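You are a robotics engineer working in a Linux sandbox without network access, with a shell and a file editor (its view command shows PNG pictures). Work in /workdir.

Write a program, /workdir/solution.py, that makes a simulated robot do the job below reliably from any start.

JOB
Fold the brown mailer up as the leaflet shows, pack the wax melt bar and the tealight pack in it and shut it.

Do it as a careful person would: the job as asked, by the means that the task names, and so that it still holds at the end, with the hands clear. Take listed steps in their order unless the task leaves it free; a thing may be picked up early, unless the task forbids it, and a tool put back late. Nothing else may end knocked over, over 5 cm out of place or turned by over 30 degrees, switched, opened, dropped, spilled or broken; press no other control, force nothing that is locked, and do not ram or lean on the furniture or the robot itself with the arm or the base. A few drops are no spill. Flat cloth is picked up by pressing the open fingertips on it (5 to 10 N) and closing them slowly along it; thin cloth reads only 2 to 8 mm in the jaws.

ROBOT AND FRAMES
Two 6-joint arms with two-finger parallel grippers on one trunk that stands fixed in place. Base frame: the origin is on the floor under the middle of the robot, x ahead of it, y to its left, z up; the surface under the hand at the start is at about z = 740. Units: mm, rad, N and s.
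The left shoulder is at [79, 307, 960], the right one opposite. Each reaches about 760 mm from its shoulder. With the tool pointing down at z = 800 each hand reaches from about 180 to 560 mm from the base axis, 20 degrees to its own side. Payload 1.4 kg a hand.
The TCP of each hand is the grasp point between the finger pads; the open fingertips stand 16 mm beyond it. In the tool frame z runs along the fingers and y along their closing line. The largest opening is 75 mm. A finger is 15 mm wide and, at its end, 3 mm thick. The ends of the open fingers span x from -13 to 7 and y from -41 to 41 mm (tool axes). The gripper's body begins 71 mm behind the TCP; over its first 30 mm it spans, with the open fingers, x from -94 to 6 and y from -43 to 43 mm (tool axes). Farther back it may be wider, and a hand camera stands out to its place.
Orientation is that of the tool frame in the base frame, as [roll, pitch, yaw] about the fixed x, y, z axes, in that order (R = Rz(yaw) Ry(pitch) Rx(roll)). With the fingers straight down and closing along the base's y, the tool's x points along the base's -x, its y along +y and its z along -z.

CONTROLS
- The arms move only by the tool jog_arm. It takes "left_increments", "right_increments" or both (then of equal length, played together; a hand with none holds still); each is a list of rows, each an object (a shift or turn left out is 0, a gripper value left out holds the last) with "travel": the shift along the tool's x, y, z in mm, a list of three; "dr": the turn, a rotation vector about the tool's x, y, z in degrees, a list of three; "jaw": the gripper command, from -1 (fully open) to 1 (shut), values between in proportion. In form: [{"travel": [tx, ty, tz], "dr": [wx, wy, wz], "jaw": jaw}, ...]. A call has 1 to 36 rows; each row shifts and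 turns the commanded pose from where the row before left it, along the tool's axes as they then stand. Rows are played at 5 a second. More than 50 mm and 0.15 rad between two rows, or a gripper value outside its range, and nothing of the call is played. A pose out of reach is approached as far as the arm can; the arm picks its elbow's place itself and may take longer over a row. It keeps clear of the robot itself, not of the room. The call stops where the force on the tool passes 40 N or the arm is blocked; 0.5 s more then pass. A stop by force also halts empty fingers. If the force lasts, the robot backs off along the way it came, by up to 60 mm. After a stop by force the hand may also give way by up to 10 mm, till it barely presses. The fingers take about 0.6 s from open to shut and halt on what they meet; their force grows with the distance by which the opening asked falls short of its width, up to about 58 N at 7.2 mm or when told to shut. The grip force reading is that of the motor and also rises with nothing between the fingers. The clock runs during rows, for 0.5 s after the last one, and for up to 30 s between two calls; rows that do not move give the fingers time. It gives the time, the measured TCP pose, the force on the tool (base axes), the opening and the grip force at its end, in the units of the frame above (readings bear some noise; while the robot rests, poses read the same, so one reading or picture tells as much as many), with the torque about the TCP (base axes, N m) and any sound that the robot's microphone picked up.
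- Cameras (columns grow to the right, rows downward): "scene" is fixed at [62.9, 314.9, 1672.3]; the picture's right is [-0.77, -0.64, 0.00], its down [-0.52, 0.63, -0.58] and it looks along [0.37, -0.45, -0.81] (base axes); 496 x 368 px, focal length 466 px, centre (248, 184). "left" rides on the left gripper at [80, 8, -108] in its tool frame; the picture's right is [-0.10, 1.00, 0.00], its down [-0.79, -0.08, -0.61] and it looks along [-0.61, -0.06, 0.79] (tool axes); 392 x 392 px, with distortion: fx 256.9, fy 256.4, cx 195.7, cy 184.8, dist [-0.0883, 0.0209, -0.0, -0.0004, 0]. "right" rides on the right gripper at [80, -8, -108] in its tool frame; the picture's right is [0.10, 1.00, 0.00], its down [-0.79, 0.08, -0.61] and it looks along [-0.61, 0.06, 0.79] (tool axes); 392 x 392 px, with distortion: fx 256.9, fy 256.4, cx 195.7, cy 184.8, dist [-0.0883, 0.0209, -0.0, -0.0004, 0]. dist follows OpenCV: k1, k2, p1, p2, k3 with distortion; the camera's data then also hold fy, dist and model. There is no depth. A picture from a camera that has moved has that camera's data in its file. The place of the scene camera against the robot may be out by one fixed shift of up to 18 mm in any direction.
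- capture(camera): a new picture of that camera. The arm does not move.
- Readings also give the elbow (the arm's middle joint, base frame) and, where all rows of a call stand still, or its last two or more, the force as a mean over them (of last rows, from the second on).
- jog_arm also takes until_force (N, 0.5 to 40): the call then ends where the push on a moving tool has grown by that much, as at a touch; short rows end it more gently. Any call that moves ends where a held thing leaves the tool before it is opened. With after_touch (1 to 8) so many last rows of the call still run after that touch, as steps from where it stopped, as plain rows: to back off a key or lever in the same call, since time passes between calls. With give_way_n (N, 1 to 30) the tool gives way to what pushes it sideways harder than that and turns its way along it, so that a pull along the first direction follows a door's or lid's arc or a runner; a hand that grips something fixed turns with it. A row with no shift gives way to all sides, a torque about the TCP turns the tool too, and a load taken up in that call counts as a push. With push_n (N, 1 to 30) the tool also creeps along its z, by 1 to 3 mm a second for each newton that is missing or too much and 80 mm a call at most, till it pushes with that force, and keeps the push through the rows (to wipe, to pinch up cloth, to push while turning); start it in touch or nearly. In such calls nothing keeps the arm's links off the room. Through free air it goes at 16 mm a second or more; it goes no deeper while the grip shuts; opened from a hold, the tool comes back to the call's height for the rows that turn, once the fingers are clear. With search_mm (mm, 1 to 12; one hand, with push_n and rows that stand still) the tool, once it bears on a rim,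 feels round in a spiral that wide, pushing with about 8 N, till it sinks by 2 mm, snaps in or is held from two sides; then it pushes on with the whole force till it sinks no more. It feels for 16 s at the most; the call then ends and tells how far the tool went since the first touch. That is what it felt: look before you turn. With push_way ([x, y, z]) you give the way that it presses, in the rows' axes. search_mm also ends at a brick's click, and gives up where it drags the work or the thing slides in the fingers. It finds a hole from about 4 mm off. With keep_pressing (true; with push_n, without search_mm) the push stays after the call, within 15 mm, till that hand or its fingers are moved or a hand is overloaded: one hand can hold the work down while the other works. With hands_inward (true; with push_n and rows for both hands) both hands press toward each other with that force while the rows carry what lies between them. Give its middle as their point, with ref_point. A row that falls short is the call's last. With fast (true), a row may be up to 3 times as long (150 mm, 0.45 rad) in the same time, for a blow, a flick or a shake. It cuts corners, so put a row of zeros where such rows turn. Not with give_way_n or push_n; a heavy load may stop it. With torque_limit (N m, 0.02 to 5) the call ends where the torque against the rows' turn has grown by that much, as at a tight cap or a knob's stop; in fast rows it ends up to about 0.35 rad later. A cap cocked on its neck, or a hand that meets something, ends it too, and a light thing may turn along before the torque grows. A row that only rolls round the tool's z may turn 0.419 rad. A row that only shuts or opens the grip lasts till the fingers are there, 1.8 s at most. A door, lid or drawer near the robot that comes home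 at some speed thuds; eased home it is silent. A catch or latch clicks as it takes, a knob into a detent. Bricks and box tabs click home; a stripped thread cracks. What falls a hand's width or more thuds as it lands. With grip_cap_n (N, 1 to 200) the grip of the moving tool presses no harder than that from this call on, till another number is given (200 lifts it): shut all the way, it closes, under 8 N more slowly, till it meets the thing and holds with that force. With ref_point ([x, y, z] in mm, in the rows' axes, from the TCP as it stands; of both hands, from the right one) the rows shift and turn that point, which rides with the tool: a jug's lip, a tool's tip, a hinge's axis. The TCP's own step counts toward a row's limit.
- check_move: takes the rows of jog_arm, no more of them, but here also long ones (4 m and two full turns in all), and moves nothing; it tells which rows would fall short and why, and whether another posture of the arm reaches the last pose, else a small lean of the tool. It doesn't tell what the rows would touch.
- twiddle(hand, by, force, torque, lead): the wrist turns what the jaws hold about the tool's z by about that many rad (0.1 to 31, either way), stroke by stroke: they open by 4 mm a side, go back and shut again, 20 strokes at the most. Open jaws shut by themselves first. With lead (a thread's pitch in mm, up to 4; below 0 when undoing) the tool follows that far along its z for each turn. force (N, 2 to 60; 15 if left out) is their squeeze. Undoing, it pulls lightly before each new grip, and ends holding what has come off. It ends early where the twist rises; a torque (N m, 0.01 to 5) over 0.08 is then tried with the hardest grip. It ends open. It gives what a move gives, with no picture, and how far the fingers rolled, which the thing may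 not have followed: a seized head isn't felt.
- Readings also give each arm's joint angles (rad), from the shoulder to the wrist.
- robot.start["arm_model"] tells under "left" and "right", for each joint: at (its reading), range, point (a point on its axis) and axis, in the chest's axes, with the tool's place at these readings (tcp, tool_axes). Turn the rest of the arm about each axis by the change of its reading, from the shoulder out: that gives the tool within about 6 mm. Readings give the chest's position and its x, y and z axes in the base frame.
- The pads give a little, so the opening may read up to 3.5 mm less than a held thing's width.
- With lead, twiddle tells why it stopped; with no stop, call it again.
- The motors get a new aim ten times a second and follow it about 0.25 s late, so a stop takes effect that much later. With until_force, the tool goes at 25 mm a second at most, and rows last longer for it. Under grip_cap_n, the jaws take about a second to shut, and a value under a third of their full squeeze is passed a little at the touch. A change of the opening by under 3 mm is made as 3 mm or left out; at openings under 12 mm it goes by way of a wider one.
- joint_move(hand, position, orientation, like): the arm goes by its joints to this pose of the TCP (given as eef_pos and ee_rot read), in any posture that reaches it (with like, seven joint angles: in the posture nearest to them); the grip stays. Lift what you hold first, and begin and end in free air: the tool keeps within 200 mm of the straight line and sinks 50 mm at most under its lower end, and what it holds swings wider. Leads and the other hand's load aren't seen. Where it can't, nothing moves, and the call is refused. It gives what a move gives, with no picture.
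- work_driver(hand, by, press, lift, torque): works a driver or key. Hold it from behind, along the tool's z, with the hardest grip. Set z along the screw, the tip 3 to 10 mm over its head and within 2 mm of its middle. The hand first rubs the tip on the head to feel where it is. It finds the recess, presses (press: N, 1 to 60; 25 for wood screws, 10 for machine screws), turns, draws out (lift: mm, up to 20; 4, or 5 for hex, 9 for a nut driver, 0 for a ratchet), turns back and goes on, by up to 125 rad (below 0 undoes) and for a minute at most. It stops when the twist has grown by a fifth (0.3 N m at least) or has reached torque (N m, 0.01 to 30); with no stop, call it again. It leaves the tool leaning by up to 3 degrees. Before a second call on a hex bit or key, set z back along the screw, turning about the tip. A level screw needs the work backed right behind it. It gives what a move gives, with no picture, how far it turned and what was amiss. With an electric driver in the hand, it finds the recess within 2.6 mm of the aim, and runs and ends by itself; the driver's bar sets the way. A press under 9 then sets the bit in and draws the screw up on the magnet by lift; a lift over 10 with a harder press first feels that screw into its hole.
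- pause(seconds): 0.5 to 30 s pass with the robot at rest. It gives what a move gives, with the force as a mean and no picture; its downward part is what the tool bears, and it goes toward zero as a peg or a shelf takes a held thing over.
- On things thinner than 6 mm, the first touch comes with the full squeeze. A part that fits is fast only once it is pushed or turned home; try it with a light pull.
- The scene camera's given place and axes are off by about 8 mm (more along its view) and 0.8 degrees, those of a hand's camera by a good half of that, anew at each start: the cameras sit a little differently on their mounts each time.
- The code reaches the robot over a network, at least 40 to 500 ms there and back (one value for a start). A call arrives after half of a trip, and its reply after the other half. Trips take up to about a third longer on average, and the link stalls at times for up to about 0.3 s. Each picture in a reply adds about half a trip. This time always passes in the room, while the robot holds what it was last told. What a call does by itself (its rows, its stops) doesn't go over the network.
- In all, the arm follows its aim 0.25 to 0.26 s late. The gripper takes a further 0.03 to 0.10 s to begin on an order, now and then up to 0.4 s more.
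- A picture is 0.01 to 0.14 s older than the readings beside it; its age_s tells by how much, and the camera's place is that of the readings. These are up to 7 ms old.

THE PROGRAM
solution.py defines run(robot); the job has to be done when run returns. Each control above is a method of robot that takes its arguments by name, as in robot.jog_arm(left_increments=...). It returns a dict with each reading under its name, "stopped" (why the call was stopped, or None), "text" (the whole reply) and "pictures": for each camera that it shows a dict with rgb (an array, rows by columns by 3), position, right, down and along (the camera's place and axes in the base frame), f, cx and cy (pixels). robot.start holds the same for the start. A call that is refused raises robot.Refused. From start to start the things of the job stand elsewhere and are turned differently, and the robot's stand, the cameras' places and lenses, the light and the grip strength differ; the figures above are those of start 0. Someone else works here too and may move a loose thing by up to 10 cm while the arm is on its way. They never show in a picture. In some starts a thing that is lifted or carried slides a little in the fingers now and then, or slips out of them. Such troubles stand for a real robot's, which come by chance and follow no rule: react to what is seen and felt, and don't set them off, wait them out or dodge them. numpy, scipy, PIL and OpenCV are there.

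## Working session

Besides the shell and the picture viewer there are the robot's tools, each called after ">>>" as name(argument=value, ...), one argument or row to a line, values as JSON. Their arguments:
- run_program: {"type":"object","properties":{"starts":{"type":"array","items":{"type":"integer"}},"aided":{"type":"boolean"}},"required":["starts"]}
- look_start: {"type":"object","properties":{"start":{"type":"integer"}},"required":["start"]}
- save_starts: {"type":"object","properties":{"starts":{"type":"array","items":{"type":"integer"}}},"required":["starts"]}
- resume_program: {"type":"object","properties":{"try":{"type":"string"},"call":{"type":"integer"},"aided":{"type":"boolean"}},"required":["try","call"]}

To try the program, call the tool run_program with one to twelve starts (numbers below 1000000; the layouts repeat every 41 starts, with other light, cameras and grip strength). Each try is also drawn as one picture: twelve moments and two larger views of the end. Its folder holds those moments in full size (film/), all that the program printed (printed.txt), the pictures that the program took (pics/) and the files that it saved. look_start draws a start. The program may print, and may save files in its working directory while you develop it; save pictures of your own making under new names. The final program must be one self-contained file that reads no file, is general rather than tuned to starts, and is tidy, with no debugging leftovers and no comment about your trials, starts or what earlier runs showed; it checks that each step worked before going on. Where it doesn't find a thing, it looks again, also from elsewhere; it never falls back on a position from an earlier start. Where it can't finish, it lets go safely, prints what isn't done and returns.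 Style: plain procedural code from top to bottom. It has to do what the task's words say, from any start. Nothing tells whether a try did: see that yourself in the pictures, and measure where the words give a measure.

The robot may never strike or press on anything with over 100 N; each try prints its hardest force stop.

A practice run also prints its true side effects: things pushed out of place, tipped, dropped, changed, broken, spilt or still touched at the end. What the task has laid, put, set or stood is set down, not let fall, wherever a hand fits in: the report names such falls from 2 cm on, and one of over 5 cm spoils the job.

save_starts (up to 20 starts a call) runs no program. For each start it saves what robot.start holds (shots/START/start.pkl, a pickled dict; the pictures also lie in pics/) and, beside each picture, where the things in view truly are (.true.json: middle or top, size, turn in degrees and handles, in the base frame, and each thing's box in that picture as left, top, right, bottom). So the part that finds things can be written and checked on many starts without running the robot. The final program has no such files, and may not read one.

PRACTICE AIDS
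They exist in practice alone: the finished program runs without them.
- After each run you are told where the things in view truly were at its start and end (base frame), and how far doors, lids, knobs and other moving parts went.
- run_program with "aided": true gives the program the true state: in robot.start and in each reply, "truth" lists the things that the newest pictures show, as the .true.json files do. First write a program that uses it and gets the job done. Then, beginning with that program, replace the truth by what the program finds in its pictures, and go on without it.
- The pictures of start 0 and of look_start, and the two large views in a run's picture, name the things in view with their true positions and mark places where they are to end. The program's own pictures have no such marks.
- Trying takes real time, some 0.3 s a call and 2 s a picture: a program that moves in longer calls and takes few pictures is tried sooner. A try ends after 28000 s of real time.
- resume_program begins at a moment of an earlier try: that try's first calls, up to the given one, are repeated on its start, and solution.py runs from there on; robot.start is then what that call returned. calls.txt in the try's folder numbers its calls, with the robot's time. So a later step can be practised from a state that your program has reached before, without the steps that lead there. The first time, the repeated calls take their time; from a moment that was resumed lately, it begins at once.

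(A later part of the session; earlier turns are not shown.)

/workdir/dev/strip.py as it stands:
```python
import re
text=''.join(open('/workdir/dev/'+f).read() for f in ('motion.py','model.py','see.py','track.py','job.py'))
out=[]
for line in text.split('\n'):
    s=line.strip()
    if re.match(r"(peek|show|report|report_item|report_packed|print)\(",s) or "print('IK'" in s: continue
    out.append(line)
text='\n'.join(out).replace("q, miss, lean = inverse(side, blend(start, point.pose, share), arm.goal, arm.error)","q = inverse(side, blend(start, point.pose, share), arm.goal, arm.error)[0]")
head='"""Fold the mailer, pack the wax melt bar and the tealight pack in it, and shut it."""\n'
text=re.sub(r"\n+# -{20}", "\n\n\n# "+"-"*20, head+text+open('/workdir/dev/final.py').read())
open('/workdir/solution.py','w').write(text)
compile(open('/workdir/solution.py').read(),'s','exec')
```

```bash
cd /workdir/dev; python3 strip.py; awk 'length>130' ../solution.py; python3 -m pyflakes ../solution.py; cp ../solution.py sol_120.py; diff sol_113.py sol_120.py
```

```text
1057,1069c1057,1074
<     if state.angles["flap"] > 50:
<         return
<     bring_blank()
<     lift_lid()
<     reach_under("flap", WALL + LID + FLAP, 18)
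<     back_off("right", 40)
<     hold_down("right", 178, 48, FRONT, 14)
<     bend_wall("left", BACK, 14, 122, 3, WALL + LID, 42)
<     back_off("right", 90)
<     back_off("left", 90)
<     expect(mm=5, degrees=3, back=(3, 3), lid=(2, 3), flap=(65, 15))
<     look()
<     check("flap", 50)
---
>     """The tuck flap is creased while the lid still lies on the table, where it can be held down."""
>     for peak in (122, 140):
>         if state.angles["flap"] > 54:
>             return
>         if state.angles["flap"] < 25:
>             bring_blank()
>             lift_lid()
>             reach_under("flap", WALL + LID + FLAP, 18)
>             back_off("right", 40)
>         else:
>             move(speed=160, left=scoop(WALL + LID + FLAP + 30, 18, BACK), right=place(vec(0, 90, 110), -slope(48, FRONT), -EX))
>         hold_down("right", 178, 48, FRONT, 14)
>         bend_wall("left", BACK, 14, peak, 3, WALL + LID, 42)
>         back_off("right", 90)
>         back_off("left", 90)
>         expect(mm=5, degrees=3, back=(3, 3), lid=(2, 3), flap=(65, 15))
>         look()
>     check("flap", 42)
1626,1628c1631,1635
<     """Slide outward before opening wide, or the wing wedges between the pads as it springs back."""
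<     move(speed=30, options=dict(grip_cap_n=200),
<          **{side: [wing_corner(side, 52, 15, 20)] * 3 + [wing_corner(side, 64, 18, 24), wing_corner(side, 82, 22, 32)]})
---
>     """Slide straight back before opening wide, or the wing wedges between the pads as it springs back."""
>     ease_off(side)
>     stages = (0, 14), (0, 17), (0, 20), (0, 20), (13, 24), (26, 30), (36, 32)
>     move(speed=25, options=dict(grip_cap_n=200),
>          **{side: [way(goal(side) @ frame(origin=(0, 0, -back)), opening=gap) for back, gap in stages]})
python3.13: No module named pyflakes
```

>>> run_program(
  starts=[2249,2216,2218,2220,2221,2223,2224,2225,2226,2229,2231,2232],
)

```text
start 2249: the program ran to its end; ended at 951 s after 384 calls; force stops 0; side effects: none; picture: runs/120_start2249/film.png
truly, at the start (base frame, mm): brown mailer middle [486.0, 11.0, 741.0], turned -92.0 degrees; wax melt bar middle [470.0, 294.0, 749.0], turned -107.0 degrees; brown mailer inside top [490.0, 10.0, 743.0], turned -92.0 degrees; tealight pack middle [482.0, -339.0, 749.0], turned -95.0 degrees; lavender pane middle [653.0, 470.0, 807.0], turned -90.0 degrees; heather pane middle [653.0, 595.0, 807.0], turned -90.0 degrees; brown mailer left inner wall middle [491.0, 199.0, 741.0], turned to -0.0 degrees (shut 90.0, open 0.0); brown mailer right inner wall middle [480.0, -178.0, 741.0], turned to -0.0 degrees (shut 90.0, open 0.0)
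truly, at the end (base frame, mm): brown mailer right wall top middle [400.0, -96.0, 804.0], turned to 94.3 degrees (shut 90.0, open 0.0); brown mailer left wall top middle [398.0, 75.0, 804.0], turned to 92.5 degrees (shut 90.0, open 0.0); brown mailer right outer wall middle [400.0, -99.0, 773.0], turned to 89.6 degrees (shut 90.0, open 0.0); brown mailer right lid wing middle [401.0, -84.0, 779.0], turned to 98.0 degrees (shut 90.0, open 0.0); brown mailer right inner wall middle [400.0, -92.0, 773.0], turned to 85.1 degrees (shut 90.0, open 0.0); brown mailer left outer wall middle [398.0, 78.0, 773.0], turned to 89.6 degrees (shut 90.0, open 0.0); brown mailer left inner wall middle [398.0, 71.0, 774.0], turned to 86.9 degrees (shut 90.0, open 0.0); brown mailer lid middle [399.0, -10.0, 802.0], turned to 91.5 degrees (shut 90.0, open 0.0); brown mailer front wall middle [347.0, -11.0, 773.0], turned to 89.2 degrees (shut 90.0, open 0.0); brown mailer tuck flap middle [350.0, -11.0, 772.0], turned to 88.1 degrees (shut 90.0, open 0.0); brown mailer back wall middle [450.0, -10.0, 773.0], turned to 91.2 degrees (shut 90.0, open 0.0)
truly, parts that move: brown mailer left inner wall turns from 90 (shut) to 0 (open) degrees: -0 at the start, -0 to 109.3 on the way, 86.9 at the end; brown mailer right inner wall turns from 90 (shut) to 0 (open) degrees: -0 at the start, -0 to 110.1 on the way, 85.1 at the end; brown mailer left front ear turns from 90 (shut) to 0 (open) degrees: -0 at the start, -26.9 to 142.4 on the way, 89.4 at the end; brown mailer right front ear turns from 90 (shut) to 0 (open) degrees: -0 at the start, -26.9 to 150.7 on the way, 89.4 at the end; brown mailer right wall top turns from 90 (shut) to 0 (open) degrees: -0 at the start, -0.2 to 99.3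 on the way, 94.3 at the end; brown mailer left wall top turns from 90 (shut) to 0 (open) degrees: -0 at the start, -0.1 to 94.7 on the way, 92.5 at the end; brown mailer left outer wall turns from 90 (shut) to 0 (open) degrees: -0 at the start, -0 to 90.4 on the way, 89.6 at the end; brown mailer right outer wall turns from 90 (shut) to 0 (open) degrees: -0 at the start, -0 to 90.4 on the way, 89.6 at the end
The mailer is folded, packed and shut.

start 2216: the program ran to its end; ended at 895 s after 423 calls; force stops 0; side effects: none; picture: runs/120_start2216/film.png
truly, at the start (base frame, mm): brown mailer middle [287.0, -116.0, 741.0], turned -115.0 degrees; wax melt bar middle [368.0, 229.0, 749.0], turned -93.0 degrees; brown mailer inside top [290.0, -118.0, 743.0], turned -115.0 degrees; tealight pack middle [355.0, -368.0, 749.0], turned -83.0 degrees; brown mailer left front ear middle [259.0, 16.0, 741.0], turned to -0.0 degrees (shut 90.0, open 0.0); brown mailer right lid wing middle [393.0, -277.0, 741.0], turned to 0.0 degrees (shut 90.0, open 0.0); brown mailer right back ear middle [315.0, -248.0, 741.0], turned to 0.0 degrees (shut 90.0, open 0.0); brown mailer left outer wall middle [338.0, -7.0, 741.0], turned to -0.0 degrees (shut 90.0, open 0.0); brown mailer left wall top middle [353.0, 24.0, 741.0], turned to -0.0 degrees (shut 90.0, open 0.0); brown mailer left inner wall middle [367.0, 55.0, 741.0], turned to -0.0 degrees (shut 90.0, open 0.0); brown mailer front wall middle [212.0, -81.0, 741.0], turned to 0.0 degrees (shut 90.0, open 0.0); brown mailer right wall top middle [221.0, -256.0, 741.0], turned to -0.0 degrees (shut 90.0, open 0.0); brown mailer right outer wall middle [236.0, -225.0, 741.0], turned to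 -0.0 degrees (shut 90.0, open 0.0); brown mailer right inner wall middle [206.0, -287.0, 741.0], turned to -0.0 degrees (shut 90.0, open 0.0); brown mailer lid middle [436.0, -186.0, 741.0], turned to -0.0 degrees (shut 90.0, open 0.0); brown mailer back wall middle [362.0, -151.0, 741.0], turned to -0.0 degrees (shut 90.0, open 0.0)
truly, at the end (base frame, mm): brown mailer right wall top middle [403.0, -106.0, 804.0], turned to 94.0 degrees (shut 90.0, open 0.0); brown mailer left wall top middle [398.0, 64.0, 804.0], turned to 92.6 degrees (shut 90.0, open 0.0); brown mailer right outer wall middle [403.0, -110.0, 773.0], turned to 89.6 degrees (shut 90.0, open 0.0); brown mailer right lid wing middle [404.0, -95.0, 779.0], turned to 96.6 degrees (shut 90.0, open 0.0); brown mailer right inner wall middle [403.0, -102.0, 773.0], turned to 85.4 degrees (shut 90.0, open 0.0); brown mailer left outer wall middle [397.0, 67.0, 773.0], turned to 89.6 degrees (shut 90.0, open 0.0); brown mailer left inner wall middle [398.0, 60.0, 774.0], turned to 86.7 degrees (shut 90.0, open 0.0); brown mailer left lid wing middle [399.0, 51.0, 780.0], turned to 103.2 degrees (shut 90.0, open 0.0); brown mailer lid middle [401.0, -21.0, 802.0], turned to 91.4 degrees (shut 90.0, open 0.0); brown mailer front wall middle [349.0, -23.0, 773.0], turned to 89.2 degrees (shut 90.0, open 0.0); brown mailer tuck flap middle [352.0, -23.0, 772.0], turned to 88.2 degrees (shut 90.0, open 0.0); brown mailer back wall middle [451.0, -19.0, 773.0], turned to 91.2 degrees (shut 90.0, open 0.0); mailer leaflet middle [723.0, -79.0, 873.0], turned -92.0 degrees
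truly, parts that move: brown mailer left front ear turns from 90 (shut) to 0 (open) degrees: -0 at the start, -23.1 to 143 on the way, 89.4 at the end; brown mailer right lid wing turns from 90 (shut) to 0 (open) degrees: 0 at the start, 0 to 162.8 on the way, 96.6 at the end; brown mailer right back ear turns from 90 (shut) to 0 (open) degrees: 0 at the start, -5.5 to 135.7 on the way, 89.5 at the end; brown mailer left outer wall turns from 90 (shut) to 0 (open) degrees: -0 at the start, -0 to 90.8 on the way, 89.6 at the end; brown mailer left wall top turns from 90 (shut) to 0 (open) degrees: -0 at the start, -0 to 95.4 on the way, 92.6 at the end; brown mailer left inner wall turns from 90 (shut) to 0 (open) degrees: -0 at the start, -0 to 110.9 on the way, 86.7 at the end; brown mailer front wall turns from 90 (shut) to 0 (open) degrees: 0 at the start, 0 to 144.9 on the way, 89.2 at the end; brown mailer right wall top turns from 90 (shut) to 0 (open) degrees: -0 at the start, -0.3 to 99.3 on the way, 94 at the end
The mailer is folded, packed and shut.

start 2218: the program ran to its end; ended at 802 s after 398 calls; force stops 0; side effects: none; picture: runs/120_start2218/film.png
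truly, at the start (base frame, mm): brown mailer middle [423.0, -18.0, 741.0], turned -112.0 degrees; wax melt bar middle [430.0, 238.0, 749.0], turned -112.0 degrees; brown mailer inside top [426.0, -19.0, 743.0], turned -112.0 degrees; tealight pack middle [419.0, -413.0, 749.0], turned -92.0 degrees; brown mailer right inner wall middle [351.0, -192.0, 741.0], turned to -0.0 degrees (shut 90.0, open 0.0); brown mailer right wall top middle [364.0, -161.0, 741.0], turned to -0.0 degrees (shut 90.0, open 0.0); brown mailer front wall middle [346.0, 14.0, 741.0], turned to 0.0 degrees (shut 90.0, open 0.0); brown mailer right outer wall middle [377.0, -129.0, 741.0], turned to -0.0 degrees (shut 90.0, open 0.0); brown mailer left front ear middle [388.0, 113.0, 741.0], turned to -0.0 degrees (shut 90.0, open 0.0); brown mailer right front ear middle [306.0, -86.0, 741.0], turned to -0.0 degrees (shut 90.0, open 0.0); brown mailer right back ear middle [457.0, -148.0, 741.0], turned to 0.0 degrees (shut 90.0, open 0.0); brown mailer left outer wall middle [468.0, 93.0, 741.0], turned to -0.0 degrees (shut 90.0, open 0.0); brown mailer left wall top middle [482.0, 125.0, 741.0], turned to -0.0 degrees (shut 90.0, open 0.0); brown mailer left inner wall middle [494.0, 157.0, 741.0], turned to -0.0 degrees (shut 90.0, open 0.0); brown mailer right lid wing middle [536.0, -173.0, 741.0], turned to 0.0 degrees (shut 90.0, open 0.0); brown mailer back wall middle [499.0, -50.0, 741.0], turned to -0.0 degrees (shut 90.0, open 0.0)
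truly, at the end (base frame, mm): brown mailer right wall top middle [394.0, -107.0, 804.0], turned to 91.0 degrees (shut 90.0, open 0.0); brown mailer right outer wall middle [394.0, -110.0, 773.0], turned to 89.6 degrees (shut 90.0, open 0.0); brown mailer left wall top middle [397.0, 63.0, 804.0], turned to 91.7 degrees (shut 90.0, open 0.0); brown mailer right lid wing middle [396.0, -95.0, 779.0], turned to 98.7 degrees (shut 90.0, open 0.0); brown mailer right inner wall middle [394.0, -103.0, 774.0], turned to 88.4 degrees (shut 90.0, open 0.0); brown mailer left outer wall middle [397.0, 67.0, 773.0], turned to 89.6 degrees (shut 90.0, open 0.0); brown mailer left inner wall middle [397.0, 60.0, 774.0], turned to 87.7 degrees (shut 90.0, open 0.0); brown mailer left lid wing middle [398.0, 50.0, 780.0], turned to 103.2 degrees (shut 90.0, open 0.0); brown mailer lid middle [396.0, -22.0, 802.0], turned to 91.5 degrees (shut 90.0, open 0.0); brown mailer front wall middle [344.0, -21.0, 773.0], turned to 89.2 degrees (shut 90.0, open 0.0); brown mailer tuck flap middle [347.0, -21.0, 772.0], turned to 88.1 degrees (shut 90.0, open 0.0); brown mailer back wall middle [446.0, -22.0, 773.0], turned to 91.2 degrees (shut 90.0, open 0.0); lavender pane middle [603.0, 420.0, 807.0], turned -90.0 degrees
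truly, parts that move: brown mailer right inner wall turns from 90 (shut) to 0 (open) degrees: -0 at the start, -0 to 109.8 on the way, 88.4 at the end; brown mailer right wall top turns from 90 (shut) to 0 (open) degrees: -0 at the start, -0.1 to 99.3 on the way, 91 at the end; brown mailer front wall turns from 90 (shut) to 0 (open) degrees: 0 at the start, 0 to 145.8 on the way, 89.2 at the end; brown mailer right outer wall turns from 90 (shut) to 0 (open) degrees: -0 at the start, -0 to 90.4 on the way, 89.6 at the end; brown mailer left front ear turns from 90 (shut) to 0 (open) degrees: -0 at the start, -25.7 to 142.4 on the way, 89.4 at the end; brown mailer right front ear turns from 90 (shut) to 0 (open) degrees: -0 at the start, -25.7 to 148.9 on the way, 89.4 at the end; brown mailer right back ear turns from 90 (shut) to 0 (open) degrees: 0 at the start, -4.5 to 139.6 on the way, 89.5 at the end; brown mailer left outer wall turns from 90 (shut) to 0 (open) degrees: -0 at the start, -0 to 91 on the way, 89.6 at the end
The mailer is folded, packed and shut.

start 2220: the program ran to its end; ended at 836 s after 317 calls; force stops 0; side effects: none; picture: runs/120_start2220/film.png
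truly, at the start (base frame, mm): brown mailer middle [393.0, -81.0, 741.0], turned -98.0 degrees; wax melt bar middle [472.0, 248.0, 749.0], turned -64.0 degrees; brown mailer inside top [396.0, -82.0, 743.0], turned -98.0 degrees; tealight pack middle [449.0, -391.0, 749.0], turned -88.0 degrees; lavender pane middle [603.0, 420.0, 807.0], turned -90.0 degrees; brown mailer right inner wall middle [366.0, -268.0, 741.0], turned to -0.0 degrees (shut 90.0, open 0.0); heather pane middle [603.0, 545.0, 807.0], turned -90.0 degrees; brown mailer right wall top middle [371.0, -235.0, 741.0], turned to -0.0 degrees (shut 90.0, open 0.0); brown mailer left inner wall middle [419.0, 105.0, 741.0], turned to -0.0 degrees (shut 90.0, open 0.0); brown mailer right outer wall middle [376.0, -200.0, 741.0], turned to -0.0 degrees (shut 90.0, open 0.0); brown mailer right front ear middle [297.0, -177.0, 741.0], turned to -0.0 degrees (shut 90.0, open 0.0); brown mailer left wall top middle [414.0, 72.0, 741.0], turned to -0.0 degrees (shut 90.0, open 0.0)
truly, at the end (base frame, mm): brown mailer middle [472.0, -89.0, 789.0], turned -69.0 degrees; wax melt bar middle [522.0, 174.0, 749.0], turned -65.0 degrees; tealight pack middle [449.0, -391.0, 749.0], turned -88.0 degrees; brown mailer front wall middle [482.0, -85.0, 849.0], turned to 89.4 degrees (shut 90.0, open 0.0); brown mailer right inner wall middle [529.0, -154.0, 800.0], turned to 85.9 degrees (shut 90.0, open 0.0); brown mailer right outer wall middle [531.0, -161.0, 800.0], turned to 89.6 degrees (shut 90.0, open 0.0); brown mailer right wall top middle [557.0, -147.0, 811.0], turned to 93.5 degrees (shut 90.0, open 0.0); brown mailer left outer wall middle [467.0, 5.0, 800.0], turned to 89.6 degrees (shut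 90.0, open 0.0); brown mailer left wall top middle [496.0, 12.0, 811.0], turned to 92.5 degrees (shut 90.0, open 0.0); brown mailer back wall middle [516.0, -71.0, 752.0], turned to 89.3 degrees (shut 90.0, open 0.0); brown mailer left lid wing middle [554.0, 50.0, 756.0], turned to 10.2 degrees (shut 90.0, open 0.0); brown mailer lid middle [589.0, -43.0, 752.0], turned to -32.4 degrees (shut 90.0, open 0.0); brown mailer right lid wing middle [625.0, -137.0, 752.0], turned to 0.3 degrees (shut 90.0, open 0.0); lavender pane middle [603.0, 420.0, 807.0], turned -90.0 degrees; brown mailer tuck flap middle [653.0, -19.0, 762.0], turned to 59.1 degrees (shut 90.0, open 0.0)
truly, parts that move: brown mailer right inner wall turns from 90 (shut) to 0 (open) degrees: -0 at the start, -0 to 110 on the way, 85.9 at the end; brown mailer right wall top turns from 90 (shut) to 0 (open) degrees: -0 at the start, -0.1 to 99.3 on the way, 93.5 at the end; brown mailer left inner wall turns from 90 (shut) to 0 (open) degrees: -0 at the start, -0.1 to 110.7 on the way, 86.8 at the end; brown mailer right outer wall turns from 90 (shut) to 0 (open) degrees: -0 at the start, -0 to 90.4 on the way, 89.6 at the end; brown mailer right front ear turns from 90 (shut) to 0 (open) degrees: -0 at the start, -23.8 to 150.4 on the way, 89.4 at the end; brown mailer left wall top turns from 90 (shut) to 0 (open) degrees: -0 at the start, -0.1 to 94.3 on the way, 92.5 at the end; brown mailer front wall turns from 90 (shut) to 0 (open) degrees: 0 at the start, 0 to 145.1 on the way, 89.4 at the end; brown mailer left front ear turns from 90 (shut) to 0 (open) degrees: -0 at the start, -23.8 to 140.4 on the way, 89.4 at the end
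pack_wax: the mailer is not to be seen as it should be
pack_wax: the mailer is not to be seen as it should be
pack_wax: the mailer is not to be seen as it should be
pack_wax: the mailer is not to be seen as it should be
Not done: pack wax, pack tealights, fold wings, shut lid

start 2221: the program ran to its end; ended at 893 s after 392 calls; force stops 0; side effects: none; picture: runs/120_start2221/film.png
truly, at the start (base frame, mm): brown mailer middle [336.0, -43.0, 741.0], turned -77.0 degrees; wax melt bar middle [386.0, 268.0, 749.0], turned -85.0 degrees; brown mailer inside top [340.0, -42.0, 743.0], turned -77.0 degrees; tealight pack middle [418.0, -358.0, 749.0], turned -127.0 degrees; brown mailer right wall top middle [370.0, -194.0, 741.0], turned to -0.0 degrees (shut 90.0, open 0.0); brown mailer right inner wall middle [378.0, -227.0, 741.0], turned to -0.0 degrees (shut 90.0, open 0.0); brown mailer right outer wall middle [362.0, -160.0, 741.0], turned to -0.0 degrees (shut 90.0, open 0.0); brown mailer right front ear middle [280.0, -166.0, 741.0], turned to -0.0 degrees (shut 90.0, open 0.0); brown mailer right back ear middle [439.0, -129.0, 741.0], turned to 0.0 degrees (shut 90.0, open 0.0); brown mailer front wall middle [255.0, -61.0, 741.0], turned to 0.0 degrees (shut 90.0, open 0.0); brown mailer left front ear middle [232.0, 44.0, 741.0], turned to -0.0 degrees (shut 90.0, open 0.0); brown mailer left outer wall middle [309.0, 74.0, 741.0], turned to -0.0 degrees (shut 90.0, open 0.0); brown mailer left wall top middle [301.0, 108.0, 741.0], turned to -0.0 degrees (shut 90.0, open 0.0); brown mailer left inner wall middle [294.0, 142.0, 741.0], turned to -0.0 degrees (shut 90.0, open 0.0); brown mailer back wall middle [417.0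, -24.0, 741.0], turned to -0.0 degrees (shut 90.0, open 0.0); brown mailer right lid wing middle [518.0, -104.0, 741.0], turned to 0.0 degrees (shut 90.0, open 0.0)
truly, at the end (base frame, mm): brown mailer right wall top middle [399.0, -100.0, 804.0], turned to 94.0 degrees (shut 90.0, open 0.0); brown mailer left wall top middle [393.0, 70.0, 804.0], turned to 92.7 degrees (shut 90.0, open 0.0); brown mailer right outer wall middle [399.0, -103.0, 773.0], turned to 89.6 degrees (shut 90.0, open 0.0); brown mailer right lid wing middle [400.0, -88.0, 779.0], turned to 98.0 degrees (shut 90.0, open 0.0); brown mailer right inner wall middle [399.0, -96.0, 773.0], turned to 85.3 degrees (shut 90.0, open 0.0); brown mailer left outer wall middle [392.0, 74.0, 773.0], turned to 89.6 degrees (shut 90.0, open 0.0); brown mailer left inner wall middle [393.0, 67.0, 774.0], turned to 86.6 degrees (shut 90.0, open 0.0); brown mailer left lid wing middle [395.0, 57.0, 780.0], turned to 103.2 degrees (shut 90.0, open 0.0); brown mailer lid middle [396.0, -15.0, 802.0], turned to 91.5 degrees (shut 90.0, open 0.0); brown mailer front wall middle [344.0, -17.0, 773.0], turned to 89.2 degrees (shut 90.0, open 0.0); brown mailer tuck flap middle [347.0, -17.0, 772.0], turned to 88.1 degrees (shut 90.0, open 0.0); brown mailer back wall middle [447.0, -13.0, 773.0], turned to 91.2 degrees (shut 90.0, open 0.0); lavender pane middle [553.0, 420.0, 807.0], turned -90.0 degrees; heather pane middle [553.0, 545.0, 807.0], turned -90.0 degrees; heather pane middle [673.0, 420.0, 807.0], turned -90.0 degrees
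truly, parts that move: brown mailer right wall top turns from 90 (shut) to 0 (open) degrees: -0 at the start, -0.1 to 99.3 on the way, 94 at the end; brown mailer right inner wall turns from 90 (shut) to 0 (open) degrees: -0 at the start, -0 to 110.8 on the way, 85.3 at the end; brown mailer right outer wall turns from 90 (shut) to 0 (open) degrees: -0 at the start, -0 to 90.4 on the way, 89.6 at the end; brown mailer right front ear turns from 90 (shut) to 0 (open) degrees: -0 at the start, -20.8 to 147.5 on the way, 89.4 at the end; brown mailer right back ear turns from 90 (shut) to 0 (open) degrees: 0 at the start, -4.1 to 138.5 on the way, 89.4 at the end; brown mailer front wall turns from 90 (shut) to 0 (open) degrees: 0 at the start, 0 to 144 on the way, 89.2 at the end; brown mailer left front ear turns from 90 (shut) to 0 (open) degrees: -0 at the start, -20.8 to 142.6 on the way, 89.4 at the end; brown mailer left outer wall turns from 90 (shut) to 0 (open) degrees: -0 at the start, -0 to 90.4 on the way, 89.6 at the end
The mailer is folded, packed and shut.

start 2223: the program ran to its end; ended at 849 s after 421 calls; force stops 0; side effects: none; picture: runs/120_start2223/film.png
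truly, at the start (base frame, mm): brown mailer middle [360.0, -29.0, 741.0], turned -89.0 degrees; wax melt bar middle [401.0, 260.0, 749.0], turned -82.0 degrees; brown mailer inside top [364.0, -29.0, 743.0], turned -89.0 degrees; tealight pack middle [421.0, -362.0, 749.0], turned -75.0 degrees; lavender pane middle [553.0, 420.0, 807.0], turned -90.0 degrees; heather pane middle [553.0, 545.0, 807.0], turned -90.0 degrees; brown mailer right inner wall middle [362.0, -218.0, 741.0], turned to -0.0 degrees (shut 90.0, open 0.0); brown mailer left inner wall middle [358.0, 159.0, 741.0], turned to -0.0 degrees (shut 90.0, open 0.0); brown mailer right wall top middle [362.0, -184.0, 741.0], turned to -0.0 degrees (shut 90.0, open 0.0); brown mailer left wall top middle [358.0, 126.0, 741.0], turned to -0.0 degrees (shut 90.0, open 0.0); brown mailer right front ear middle [280.0, -138.0, 741.0], turned to -0.0 degrees (shut 90.0, open 0.0); brown mailer right outer wall middle [362.0, -149.0, 741.0], turned to -0.0 degrees (shut 90.0, open 0.0); heather pane middle [673.0, 420.0, 807.0], turned -90.0 degrees; brown mailer left outer wall middle [359.0, 91.0, 741.0], turned to -0.0 degrees (shut 90.0, open 0.0); brown mailer left front ear middle [277.0, 77.0, 741.0], turned to -0.0 degrees (shut 90.0, open 0.0)
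truly, at the end (base frame, mm): brown mailer right wall top middle [392.0, -106.0, 804.0], turned to 94.0 degrees (shut 90.0, open 0.0); brown mailer left wall top middle [388.0, 64.0, 805.0], turned to 84.5 degrees (shut 90.0, open 0.0); brown mailer right outer wall middle [392.0, -109.0, 773.0], turned to 89.6 degrees (shut 90.0, open 0.0); brown mailer right lid wing middle [393.0, -95.0, 779.0], turned to 98.1 degrees (shut 90.0, open 0.0); brown mailer right inner wall middle [392.0, -102.0, 773.0], turned to 85.3 degrees (shut 90.0, open 0.0); brown mailer left outer wall middle [388.0, 68.0, 773.0], turned to 89.6 degrees (shut 90.0, open 0.0); brown mailer left inner wall middle [388.0, 60.0, 775.0], turned to 94.8 degrees (shut 90.0, open 0.0); brown mailer left lid wing middle [390.0, 51.0, 780.0], turned to 103.2 degrees (shut 90.0, open 0.0); brown mailer lid middle [391.0, -21.0, 802.0], turned to 91.5 degrees (shut 90.0, open 0.0); brown mailer front wall middle [338.0, -22.0, 773.0], turned to 89.2 degrees (shut 90.0, open 0.0); brown mailer tuck flap middle [341.0, -22.0, 772.0], turned to 88.1 degrees (shut 90.0, open 0.0); brown mailer back wall middle [441.0, -20.0, 773.0], turned to 91.2 degrees (shut 90.0, open 0.0); lavender pane middle [553.0, 420.0, 807.0], turned -90.0 degrees; heather pane middle [553.0, 545.0, 807.0], turned -90.0 degrees; heather pane middle [673.0, 420.0, 807.0], turned -90.0 degrees
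truly, parts that move: brown mailer right inner wall turns from 90 (shut) to 0 (open) degrees: -0 at the start, -0 to 110.2 on the way, 85.3 at the end; brown mailer left inner wall turns from 90 (shut) to 0 (open) degrees: -0 at the start, -0 to 111.2 on the way, 94.8 at the end; brown mailer right wall top turns from 90 (shut) to 0 (open) degrees: -0 at the start, -0.1 to 99.4 on the way, 94 at the end; brown mailer left wall top turns from 90 (shut) to 0 (open) degrees: -0 at the start, -0 to 90.5 on the way, 84.5 at the end; brown mailer right front ear turns from 90 (shut) to 0 (open) degrees: -0 at the start, -27.4 to 148.5 on the way, 89.4 at the end; brown mailer right outer wall turns from 90 (shut) to 0 (open) degrees: -0 at the start, -0 to 90.4 on the way, 89.6 at the end; brown mailer left outer wall turns from 90 (shut) to 0 (open) degrees: -0 at the start, -0 to 90.4 on the way, 89.6 at the end; brown mailer left front ear turns from 90 (shut) to 0 (open) degrees: -0 at the start, -27.4 to 142.7 on the way, 89.4 at the end
pack_wax: the wax melt bar is not between the fingers
The mailer is folded, packed and shut.

start 2224: the program ran to its end; ended at 896 s after 386 calls; force stops 0; side effects: none; picture: runs/120_start2224/film.png
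truly, at the start (base frame, mm): brown mailer middle [452.0, 112.0, 741.0], turned -62.0 degrees; wax melt bar middle [474.0, 361.0, 749.0], turned -99.0 degrees; brown mailer inside top [455.0, 113.0, 743.0], turned -62.0 degrees; tealight pack middle [438.0, -280.0, 749.0], turned -98.0 degrees; brown mailer left inner wall middle [363.0, 278.0, 741.0], turned to -0.0 degrees (shut 90.0, open 0.0); brown mailer left wall top middle [379.0, 248.0, 741.0], turned to -0.0 degrees (shut 90.0, open 0.0); brown mailer left front ear middle [329.0, 168.0, 741.0], turned to -0.0 degrees (shut 90.0, open 0.0); brown mailer left outer wall middle [395.0, 218.0, 741.0], turned to -0.0 degrees (shut 90.0, open 0.0); brown mailer right front ear middle [430.0, -22.0, 741.0], turned to -0.0 degrees (shut 90.0, open 0.0); brown mailer left back ear middle [473.0, 245.0, 741.0], turned to 0.0 degrees (shut 90.0, open 0.0); brown mailer front wall middle [379.0, 73.0, 741.0], turned to 0.0 degrees (shut 90.0, open 0.0); brown mailer back wall middle [525.0, 151.0, 741.0], turned to -0.0 degrees (shut 90.0, open 0.0); brown mailer left lid wing middle [550.0, 277.0, 741.0], turned to 0.0 degrees (shut 90.0, open 0.0); brown mailer right outer wall middle [508.0, 6.0, 741.0], turned to -0.0 degrees (shut 90.0, open 0.0); brown mailer right wall top middle [524.0, -25.0, 741.0], turned to -0.0 degrees (shut 90.0, open 0.0); brown mailer right inner wall middle [540.0, -55.0, 741.0], turned to -0.0 degrees (shut 90.0, open 0.0)
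truly, at the end (base frame, mm): brown mailer right wall top middle [393.0, -109.0, 804.0], turned to 94.1 degrees (shut 90.0, open 0.0); brown mailer right outer wall middle [393.0, -112.0, 773.0], turned to 89.6 degrees (shut 90.0, open 0.0); brown mailer right lid wing middle [394.0, -97.0, 779.0], turned to 98.3 degrees (shut 90.0, open 0.0); brown mailer left wall top middle [391.0, 62.0, 804.0], turned to 92.4 degrees (shut 90.0, open 0.0); brown mailer right inner wall middle [393.0, -105.0, 773.0], turned to 85.3 degrees (shut 90.0, open 0.0); brown mailer left outer wall middle [391.0, 65.0, 773.0], turned to 89.6 degrees (shut 90.0, open 0.0); brown mailer lid middle [392.0, -24.0, 802.0], turned to 91.5 degrees (shut 90.0, open 0.0); brown mailer left inner wall middle [391.0, 58.0, 774.0], turned to 86.9 degrees (shut 90.0, open 0.0); brown mailer left lid wing middle [392.0, 48.0, 780.0], turned to 103.2 degrees (shut 90.0, open 0.0); brown mailer front wall middle [340.0, -24.0, 773.0], turned to 89.2 degrees (shut 90.0, open 0.0); brown mailer tuck flap middle [343.0, -24.0, 772.0], turned to 88.1 degrees (shut 90.0, open 0.0); brown mailer back wall middle [443.0, -23.0, 773.0], turned to 91.2 degrees (shut 90.0, open 0.0)
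truly, parts that move: brown mailer left inner wall turns from 90 (shut) to 0 (open) degrees: -0 at the start, -0 to 110.5 on the way, 86.9 at the end; brown mailer left wall top turns from 90 (shut) to 0 (open) degrees: -0 at the start, -0.1 to 96 on the way, 92.4 at the end; brown mailer left front ear turns from 90 (shut) to 0 (open) degrees: -0 at the start, -24.5 to 144.6 on the way, 89.4 at the end; brown mailer left outer wall turns from 90 (shut) to 0 (open) degrees: -0 at the start, -0 to 90.4 on the way, 89.6 at the end; brown mailer right front ear turns from 90 (shut) to 0 (open) degrees: -0 at the start, -24.5 to 147.8 on the way, 89.4 at the end; brown mailer left back ear turns from 90 (shut) to 0 (open) degrees: 0 at the start, -2.7 to 138.4 on the way, 89.5 at the end; brown mailer front wall turns from 90 (shut) to 0 (open) degrees: 0 at the start, 0 to 145.4 on the way, 89.2 at the end; brown mailer back wall turns from 90 (shut) to 0 (open) degrees: -0 at the start, -0 to 101.4 on the way, 91.2 at the end
The mailer is folded, packed and shut.

start 2225: the program ran to its end; ended at 785 s after 393 calls; force stops 0; side effects: none; picture: runs/120_start2225/film.png
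truly, at the start (base frame, mm): brown mailer middle [313.0, -119.0, 741.0], turned -126.0 degrees; wax melt bar middle [361.0, 231.0, 749.0], turned -115.0 degrees; brown mailer inside top [316.0, -121.0, 743.0], turned -126.0 degrees; tealight pack middle [377.0, -415.0, 749.0], turned -91.0 degrees; brown mailer left front ear middle [310.0, 16.0, 741.0], turned to -0.0 degrees (shut 90.0, open 0.0); brown mailer right back ear middle [316.0, -254.0, 741.0], turned to 0.0 degrees (shut 90.0, open 0.0); brown mailer right lid wing middle [387.0, -296.0, 741.0], turned to 0.0 degrees (shut 90.0, open 0.0); brown mailer right wall top middle [222.0, -244.0, 741.0], turned to -0.0 degrees (shut 90.0, open 0.0); brown mailer right inner wall middle [202.0, -271.0, 741.0], turned to -0.0 degrees (shut 90.0, open 0.0); brown mailer right outer wall middle [242.0, -216.0, 741.0], turned to -0.0 degrees (shut 90.0, open 0.0); brown mailer front wall middle [246.0, -70.0, 741.0], turned to 0.0 degrees (shut 90.0, open 0.0); brown mailer left outer wall middle [384.0, -22.0, 741.0], turned to -0.0 degrees (shut 90.0, open 0.0); brown mailer left wall top middle [404.0, 6.0, 741.0], turned to -0.0 degrees (shut 90.0, open 0.0); brown mailer left inner wall middle [424.0, 34.0, 741.0], turned to -0.0 degrees (shut 90.0, open 0.0); brown mailer back wall middle [380.0, -168.0, 741.0], turned to -0.0 degrees (shut 90.0, open 0.0); brown mailer lid middle [446.0, -215.0, 741.0], turned to -0.0 degrees (shut 90.0, open 0.0)
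truly, at the end (base frame, mm): brown mailer middle [400.0, -20.0, 741.0], turned -90.0 degrees; brown mailer right wall top middle [400.0, -105.0, 804.0], turned to 93.7 degrees (shut 90.0, open 0.0); brown mailer left wall top middle [401.0, 65.0, 804.0], turned to 92.5 degrees (shut 90.0, open 0.0); brown mailer right outer wall middle [400.0, -109.0, 773.0], turned to 89.6 degrees (shut 90.0, open 0.0); brown mailer right lid wing middle [401.0, -94.0, 779.0], turned to 96.8 degrees (shut 90.0, open 0.0); brown mailer right inner wall middle [400.0, -102.0, 773.0], turned to 85.6 degrees (shut 90.0, open 0.0); brown mailer left outer wall middle [401.0, 68.0, 773.0], turned to 89.6 degrees (shut 90.0, open 0.0); brown mailer left inner wall middle [401.0, 61.0, 774.0], turned to 86.9 degrees (shut 90.0, open 0.0); brown mailer left lid wing middle [402.0, 52.0, 780.0], turned to 103.2 degrees (shut 90.0, open 0.0); brown mailer lid middle [401.0, -20.0, 802.0], turned to 91.5 degrees (shut 90.0, open 0.0); brown mailer front wall middle [349.0, -20.0, 773.0], turned to 89.2 degrees (shut 90.0, open 0.0); brown mailer tuck flap middle [352.0, -20.0, 772.0], turned to 88.1 degrees (shut 90.0, open 0.0); brown mailer back wall middle [451.0, -21.0, 773.0], turned to 91.2 degrees (shut 90.0, open 0.0); mailer leaflet middle [721.0, -101.0, 873.0], turned -93.0 degrees
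truly, parts that move: brown mailer left front ear turns from 90 (shut) to 0 (open) degrees: -0 at the start, -18.9 to 141.7 on the way, 89.4 at the end; brown mailer right back ear turns from 90 (shut) to 0 (open) degrees: 0 at the start, -1.8 to 138.9 on the way, 89.5 at the end; brown mailer right lid wing turns from 90 (shut) to 0 (open) degrees: 0 at the start, 0 to 163.1 on the way, 96.8 at the end; brown mailer right wall top turns from 90 (shut) to 0 (open) degrees: -0 at the start, -0.9 to 99.3 on the way, 93.7 at the end; brown mailer right inner wall turns from 90 (shut) to 0 (open) degrees: -0 at the start, -0.3 to 110.5 on the way, 85.6 at the end; brown mailer right outer wall turns from 90 (shut) to 0 (open) degrees: -0 at the start, -0 to 90.4 on the way, 89.6 at the end; brown mailer front wall turns from 90 (shut) to 0 (open) degrees: 0 at the start, 0 to 143.4 on the way, 89.2 at the end; brown mailer left outer wall turns from 90 (shut) to 0 (open) degrees: -0 at the start, -0 to 90.6 on the way, 89.6 at the end
The mailer is folded, packed and shut.

start 2226: the program ran to its end; ended at 795 s after 388 calls; force stops 0; side effects: none; picture: runs/120_start2226/film.png
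truly, at the start (base frame, mm): brown mailer middle [361.0, -154.0, 741.0], turned -60.0 degrees; wax melt bar middle [349.0, 264.0, 749.0], turned -127.0 degrees; brown mailer inside top [364.0, -152.0, 743.0], turned -60.0 degrees; tealight pack middle [375.0, -413.0, 749.0], turned -87.0 degrees; brown mailer left inner wall middle [268.0, 10.0, 741.0], turned to -0.0 degrees (shut 90.0, open 0.0); brown mailer right front ear middle [343.0, -288.0, 741.0], turned to -0.0 degrees (shut 90.0, open 0.0); brown mailer left wall top middle [285.0, -19.0, 741.0], turned to -0.0 degrees (shut 90.0, open 0.0); brown mailer left outer wall middle [302.0, -50.0, 741.0], turned to -0.0 degrees (shut 90.0, open 0.0); brown mailer left back ear middle [379.0, -20.0, 741.0], turned to 0.0 degrees (shut 90.0, open 0.0); brown mailer right outer wall middle [420.0, -259.0, 741.0], turned to -0.0 degrees (shut 90.0, open 0.0); brown mailer right wall top middle [437.0, -289.0, 741.0], turned to -0.0 degrees (shut 90.0, open 0.0); brown mailer front wall middle [289.0, -195.0, 741.0], turned to 0.0 degrees (shut 90.0, open 0.0); brown mailer left front ear middle [237.0, -101.0, 741.0], turned to -0.0 degrees (shut 90.0, open 0.0); brown mailer right inner wall middle [454.0, -318.0, 741.0], turned to -0.0 degrees (shut 90.0, open 0.0); brown mailer left lid wing middle [454.0, 14.0, 741.0], turned to 0.0 degrees (shut 90.0, open 0.0); brown mailer right back ear middle [485.0, -207.0, 741.0], turned to 0.0 degrees (shut 90.0, open 0.0)
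truly, at the end (base frame, mm): brown mailer middle [393.0, -20.0, 741.0], turned -90.0 degrees; brown mailer right wall top middle [393.0, -106.0, 804.0], turned to 93.8 degrees (shut 90.0, open 0.0); brown mailer left wall top middle [392.0, 65.0, 804.0], turned to 92.6 degrees (shut 90.0, open 0.0); brown mailer right outer wall middle [393.0, -109.0, 773.0], turned to 89.6 degrees (shut 90.0, open 0.0); brown mailer right lid wing middle [395.0, -95.0, 779.0], turned to 97.2 degrees (shut 90.0, open 0.0); brown mailer right inner wall middle [393.0, -102.0, 773.0], turned to 85.6 degrees (shut 90.0, open 0.0); brown mailer left outer wall middle [392.0, 68.0, 773.0], turned to 89.6 degrees (shut 90.0, open 0.0); brown mailer left inner wall middle [392.0, 61.0, 774.0], turned to 86.8 degrees (shut 90.0, open 0.0); brown mailer left lid wing middle [394.0, 51.0, 780.0], turned to 103.2 degrees (shut 90.0, open 0.0); brown mailer lid middle [393.0, -20.0, 802.0], turned to 91.5 degrees (shut 90.0, open 0.0); brown mailer front wall middle [341.0, -21.0, 773.0], turned to 89.2 degrees (shut 90.0, open 0.0); brown mailer tuck flap middle [344.0, -21.0, 772.0], turned to 88.1 degrees (shut 90.0, open 0.0); brown mailer back wall middle [444.0, -20.0, 773.0], turned to 91.2 degrees (shut 90.0, open 0.0); heather pane middle [623.0, 420.0, 807.0], turned -90.0 degrees; mailer leaflet middle [721.0, -107.0, 873.0], turned -92.0 degrees
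truly, parts that move: brown mailer left inner wall turns from 90 (shut) to 0 (open) degrees: -0 at the start, -0 to 111.2 on the way, 86.8 at the end; brown mailer right front ear turns from 90 (shut) to 0 (open) degrees: -0 at the start, -21.3 to 149.5 on the way, 89.4 at the end; brown mailer left wall top turns from 90 (shut) to 0 (open) degrees: -0 at the start, -0 to 94.2 on the way, 92.6 at the end; brown mailer left outer wall turns from 90 (shut) to 0 (open) degrees: -0 at the start, -0 to 90.5 on the way, 89.6 at the end; brown mailer left back ear turns from 90 (shut) to 0 (open) degrees: 0 at the start, -1.9 to 142.5 on the way, 89.5 at the end; brown mailer right outer wall turns from 90 (shut) to 0 (open) degrees: -0 at the start, -0 to 90.4 on the way, 89.6 at the end; brown mailer right wall top turns from 90 (shut) to 0 (open) degrees: -0 at the start, -0.6 to 98.5 on the way, 93.8 at the end; brown mailer front wall turns from 90 (shut) to 0 (open) degrees: 0 at the start, 0 to 144.2 on the way, 89.2 at the end
The mailer is folded, packed and shut.

start 2229: the program ran to its end; ended at 842 s after 401 calls; force stops 0; side effects: none; picture: runs/120_start2229/film.png
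truly, at the start (base frame, mm): brown mailer middle [329.0, 17.0, 741.0], turned -92.0 degrees; wax melt bar middle [365.0, 366.0, 749.0], turned -104.0 degrees; brown mailer inside top [333.0, 16.0, 743.0], turned -92.0 degrees; tealight pack middle [350.0, -312.0, 749.0], turned -74.0 degrees; brown mailer right outer wall middle [324.0, -103.0, 741.0], turned to -0.0 degrees (shut 90.0, open 0.0); brown mailer right wall top middle [323.0, -138.0, 741.0], turned to -0.0 degrees (shut 90.0, open 0.0); brown mailer right front ear middle [243.0, -88.0, 741.0], turned to -0.0 degrees (shut 90.0, open 0.0); brown mailer right back ear middle [406.0, -94.0, 741.0], turned to 0.0 degrees (shut 90.0, open 0.0); brown mailer right inner wall middle [322.0, -172.0, 741.0], turned to -0.0 degrees (shut 90.0, open 0.0); brown mailer left outer wall middle [334.0, 136.0, 741.0], turned to -0.0 degrees (shut 90.0, open 0.0); brown mailer left wall top middle [335.0, 171.0, 741.0], turned to -0.0 degrees (shut 90.0, open 0.0); brown mailer left front ear middle [252.0, 127.0, 741.0], turned to -0.0 degrees (shut 90.0, open 0.0); brown mailer front wall middle [247.0, 20.0, 741.0], turned to 0.0 degrees (shut 90.0, open 0.0); brown mailer left inner wall middle [337.0, 205.0, 741.0], turned to -0.0 degrees (shut 90.0, open 0.0); brown mailer back wall middle [412.0, 13.0, 741.0], turned to -0.0 degrees (shut 90.0, open 0.0); brown mailer left back ear middle [415.0, 121.0, 741.0], turned to 0.0 degrees (shut 90.0, open 0.0)
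truly, at the end (base frame, mm): brown mailer right wall top middle [400.0, -99.0, 804.0], turned to 94.2 degrees (shut 90.0, open 0.0); brown mailer left wall top middle [390.0, 71.0, 804.0], turned to 92.7 degrees (shut 90.0, open 0.0); brown mailer right outer wall middle [400.0, -102.0, 773.0], turned to 89.6 degrees (shut 90.0, open 0.0); brown mailer right lid wing middle [400.0, -88.0, 779.0], turned to 97.6 degrees (shut 90.0, open 0.0); brown mailer right inner wall middle [399.0, -95.0, 773.0], turned to 85.1 degrees (shut 90.0, open 0.0); brown mailer left outer wall middle [390.0, 74.0, 773.0], turned to 89.6 degrees (shut 90.0, open 0.0); brown mailer left inner wall middle [391.0, 67.0, 774.0], turned to 86.6 degrees (shut 90.0, open 0.0); brown mailer left lid wing middle [393.0, 58.0, 780.0], turned to 103.2 degrees (shut 90.0, open 0.0); brown mailer lid middle [395.0, -14.0, 802.0], turned to 91.5 degrees (shut 90.0, open 0.0); brown mailer front wall middle [343.0, -17.0, 773.0], turned to 89.2 degrees (shut 90.0, open 0.0); brown mailer tuck flap middle [346.0, -17.0, 772.0], turned to 88.1 degrees (shut 90.0, open 0.0); brown mailer back wall middle [446.0, -11.0, 773.0], turned to 91.2 degrees (shut 90.0, open 0.0); lavender pane middle [503.0, 520.0, 807.0], turned -90.0 degrees
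truly, parts that move: brown mailer right outer wall turns from 90 (shut) to 0 (open) degrees: -0 at the start, -0.1 to 90.4 on the way, 89.6 at the end; brown mailer right wall top turns from 90 (shut) to 0 (open) degrees: -0 at the start, -0.1 to 99.1 on the way, 94.2 at the end; brown mailer right front ear turns from 90 (shut) to 0 (open) degrees: -0 at the start, -18.6 to 147.4 on the way, 89.4 at the end; brown mailer right back ear turns from 90 (shut) to 0 (open) degrees: 0 at the start, -3.3 to 138.7 on the way, 89.5 at the end; brown mailer right inner wall turns from 90 (shut) to 0 (open) degrees: -0 at the start, -0 to 110.7 on the way, 85.1 at the end; brown mailer left outer wall turns from 90 (shut) to 0 (open) degrees: -0 at the start, -0 to 90.4 on the way, 89.6 at the end; brown mailer left wall top turns from 90 (shut) to 0 (open) degrees: -0 at the start, -0 to 94.3 on the way, 92.7 at the end; brown mailer left front ear turns from 90 (shut) to 0 (open) degrees: -0 at the start, -18.6 to 141.6 on the way, 89.4 at the end
The mailer is folded, packed and shut.

start 2231: the program ran to its end; ended at 857 s after 393 calls; force stops 0; side effects: none; picture: runs/120_start2231/film.png
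truly, at the start (base frame, mm): brown mailer middle [422.0, 88.0, 741.0], turned -120.0 degrees; wax melt bar middle [400.0, 350.0, 749.0], turned -104.0 degrees; brown mailer inside top [426.0, 86.0, 743.0], turned -120.0 degrees; tealight pack middle [404.0, -252.0, 749.0], turned -65.0 degrees; brown mailer right inner wall middle [329.0, -76.0, 741.0], turned to -0.0 degrees (shut 90.0, open 0.0); brown mailer front wall middle [350.0, 129.0, 741.0], turned to 0.0 degrees (shut 90.0, open 0.0); brown mailer right wall top middle [346.0, -46.0, 741.0], turned to -0.0 degrees (shut 90.0, open 0.0); brown mailer right outer wall middle [363.0, -16.0, 741.0], turned to -0.0 degrees (shut 90.0, open 0.0); brown mailer right front ear middle [298.0, 35.0, 741.0], turned to -0.0 degrees (shut 90.0, open 0.0); brown mailer left front ear middle [404.0, 222.0, 741.0], turned to -0.0 degrees (shut 90.0, open 0.0); brown mailer right back ear middle [440.0, -45.0, 741.0], turned to 0.0 degrees (shut 90.0, open 0.0); brown mailer left outer wall middle [482.0, 193.0, 741.0], turned to -0.0 degrees (shut 90.0, open 0.0); brown mailer left wall top middle [499.0, 223.0, 741.0], turned to -0.0 degrees (shut 90.0, open 0.0); brown mailer back wall middle [495.0, 47.0, 741.0], turned to -0.0 degrees (shut 90.0, open 0.0); brown mailer left inner wall middle [516.0, 253.0, 741.0], turned to -0.0 degrees (shut 90.0, open 0.0); brown mailer right lid wing middle [516.0, -80.0, 741.0], turned to 0.0 degrees (shut 90.0, open 0.0)
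truly, at the end (base frame, mm): brown mailer right wall top middle [401.0, -106.0, 804.0], turned to 94.4 degrees (shut 90.0, open 0.0); brown mailer left wall top middle [395.0, 65.0, 804.0], turned to 92.1 degrees (shut 90.0, open 0.0); brown mailer right outer wall middle [401.0, -109.0, 773.0], turned to 89.6 degrees (shut 90.0, open 0.0); brown mailer right lid wing middle [402.0, -96.0, 779.0], turned to 94.2 degrees (shut 90.0, open 0.0); brown mailer right inner wall middle [401.0, -102.0, 773.0], turned to 84.9 degrees (shut 90.0, open 0.0); brown mailer left outer wall middle [395.0, 68.0, 773.0], turned to 89.6 degrees (shut 90.0, open 0.0); brown mailer left inner wall middle [395.0, 61.0, 774.0], turned to 87.3 degrees (shut 90.0, open 0.0); brown mailer left lid wing middle [397.0, 51.0, 780.0], turned to 103.2 degrees (shut 90.0, open 0.0); brown mailer lid middle [398.0, -20.0, 802.0], turned to 91.5 degrees (shut 90.0, open 0.0); brown mailer front wall middle [346.0, -22.0, 773.0], turned to 89.2 degrees (shut 90.0, open 0.0); brown mailer tuck flap middle [349.0, -22.0, 772.0], turned to 88.1 degrees (shut 90.0, open 0.0); brown mailer back wall middle [449.0, -19.0, 773.0], turned to 91.2 degrees (shut 90.0, open 0.0); lavender pane middle [553.0, 520.0, 807.0], turned -90.0 degrees
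truly, parts that move: brown mailer right inner wall turns from 90 (shut) to 0 (open) degrees: -0 at the start, -0 to 109 on the way, 84.9 at the end; brown mailer front wall turns from 90 (shut) to 0 (open) degrees: 0 at the start, 0 to 145.4 on the way, 89.2 at the end; brown mailer right wall top turns from 90 (shut) to 0 (open) degrees: -0 at the start, -0.1 to 99.1 on the way, 94.4 at the end; brown mailer right outer wall turns from 90 (shut) to 0 (open) degrees: -0 at the start, -0 to 90.4 on the way, 89.6 at the end; brown mailer right front ear turns from 90 (shut) to 0 (open) degrees: -0 at the start, -24.6 to 147.3 on the way, 89.4 at the end; brown mailer left front ear turns from 90 (shut) to 0 (open) degrees: -0 at the start, -24.6 to 144.6 on the way, 89.4 at the end; brown mailer right back ear turns from 90 (shut) to 0 (open) degrees: 0 at the start, -0.7 to 141 on the way, 89.4 at the end; brown mailer left outer wall turns from 90 (shut) to 0 (open) degrees: -0 at the start, -0 to 90.4 on the way, 89.6 at the end
The mailer is folded, packed and shut.

start 2232: the program ran to its end; ended at 1025 s after 435 calls; force stops 1, the hardest at 40 N; side effects: none; picture: runs/120_start2232/film.png
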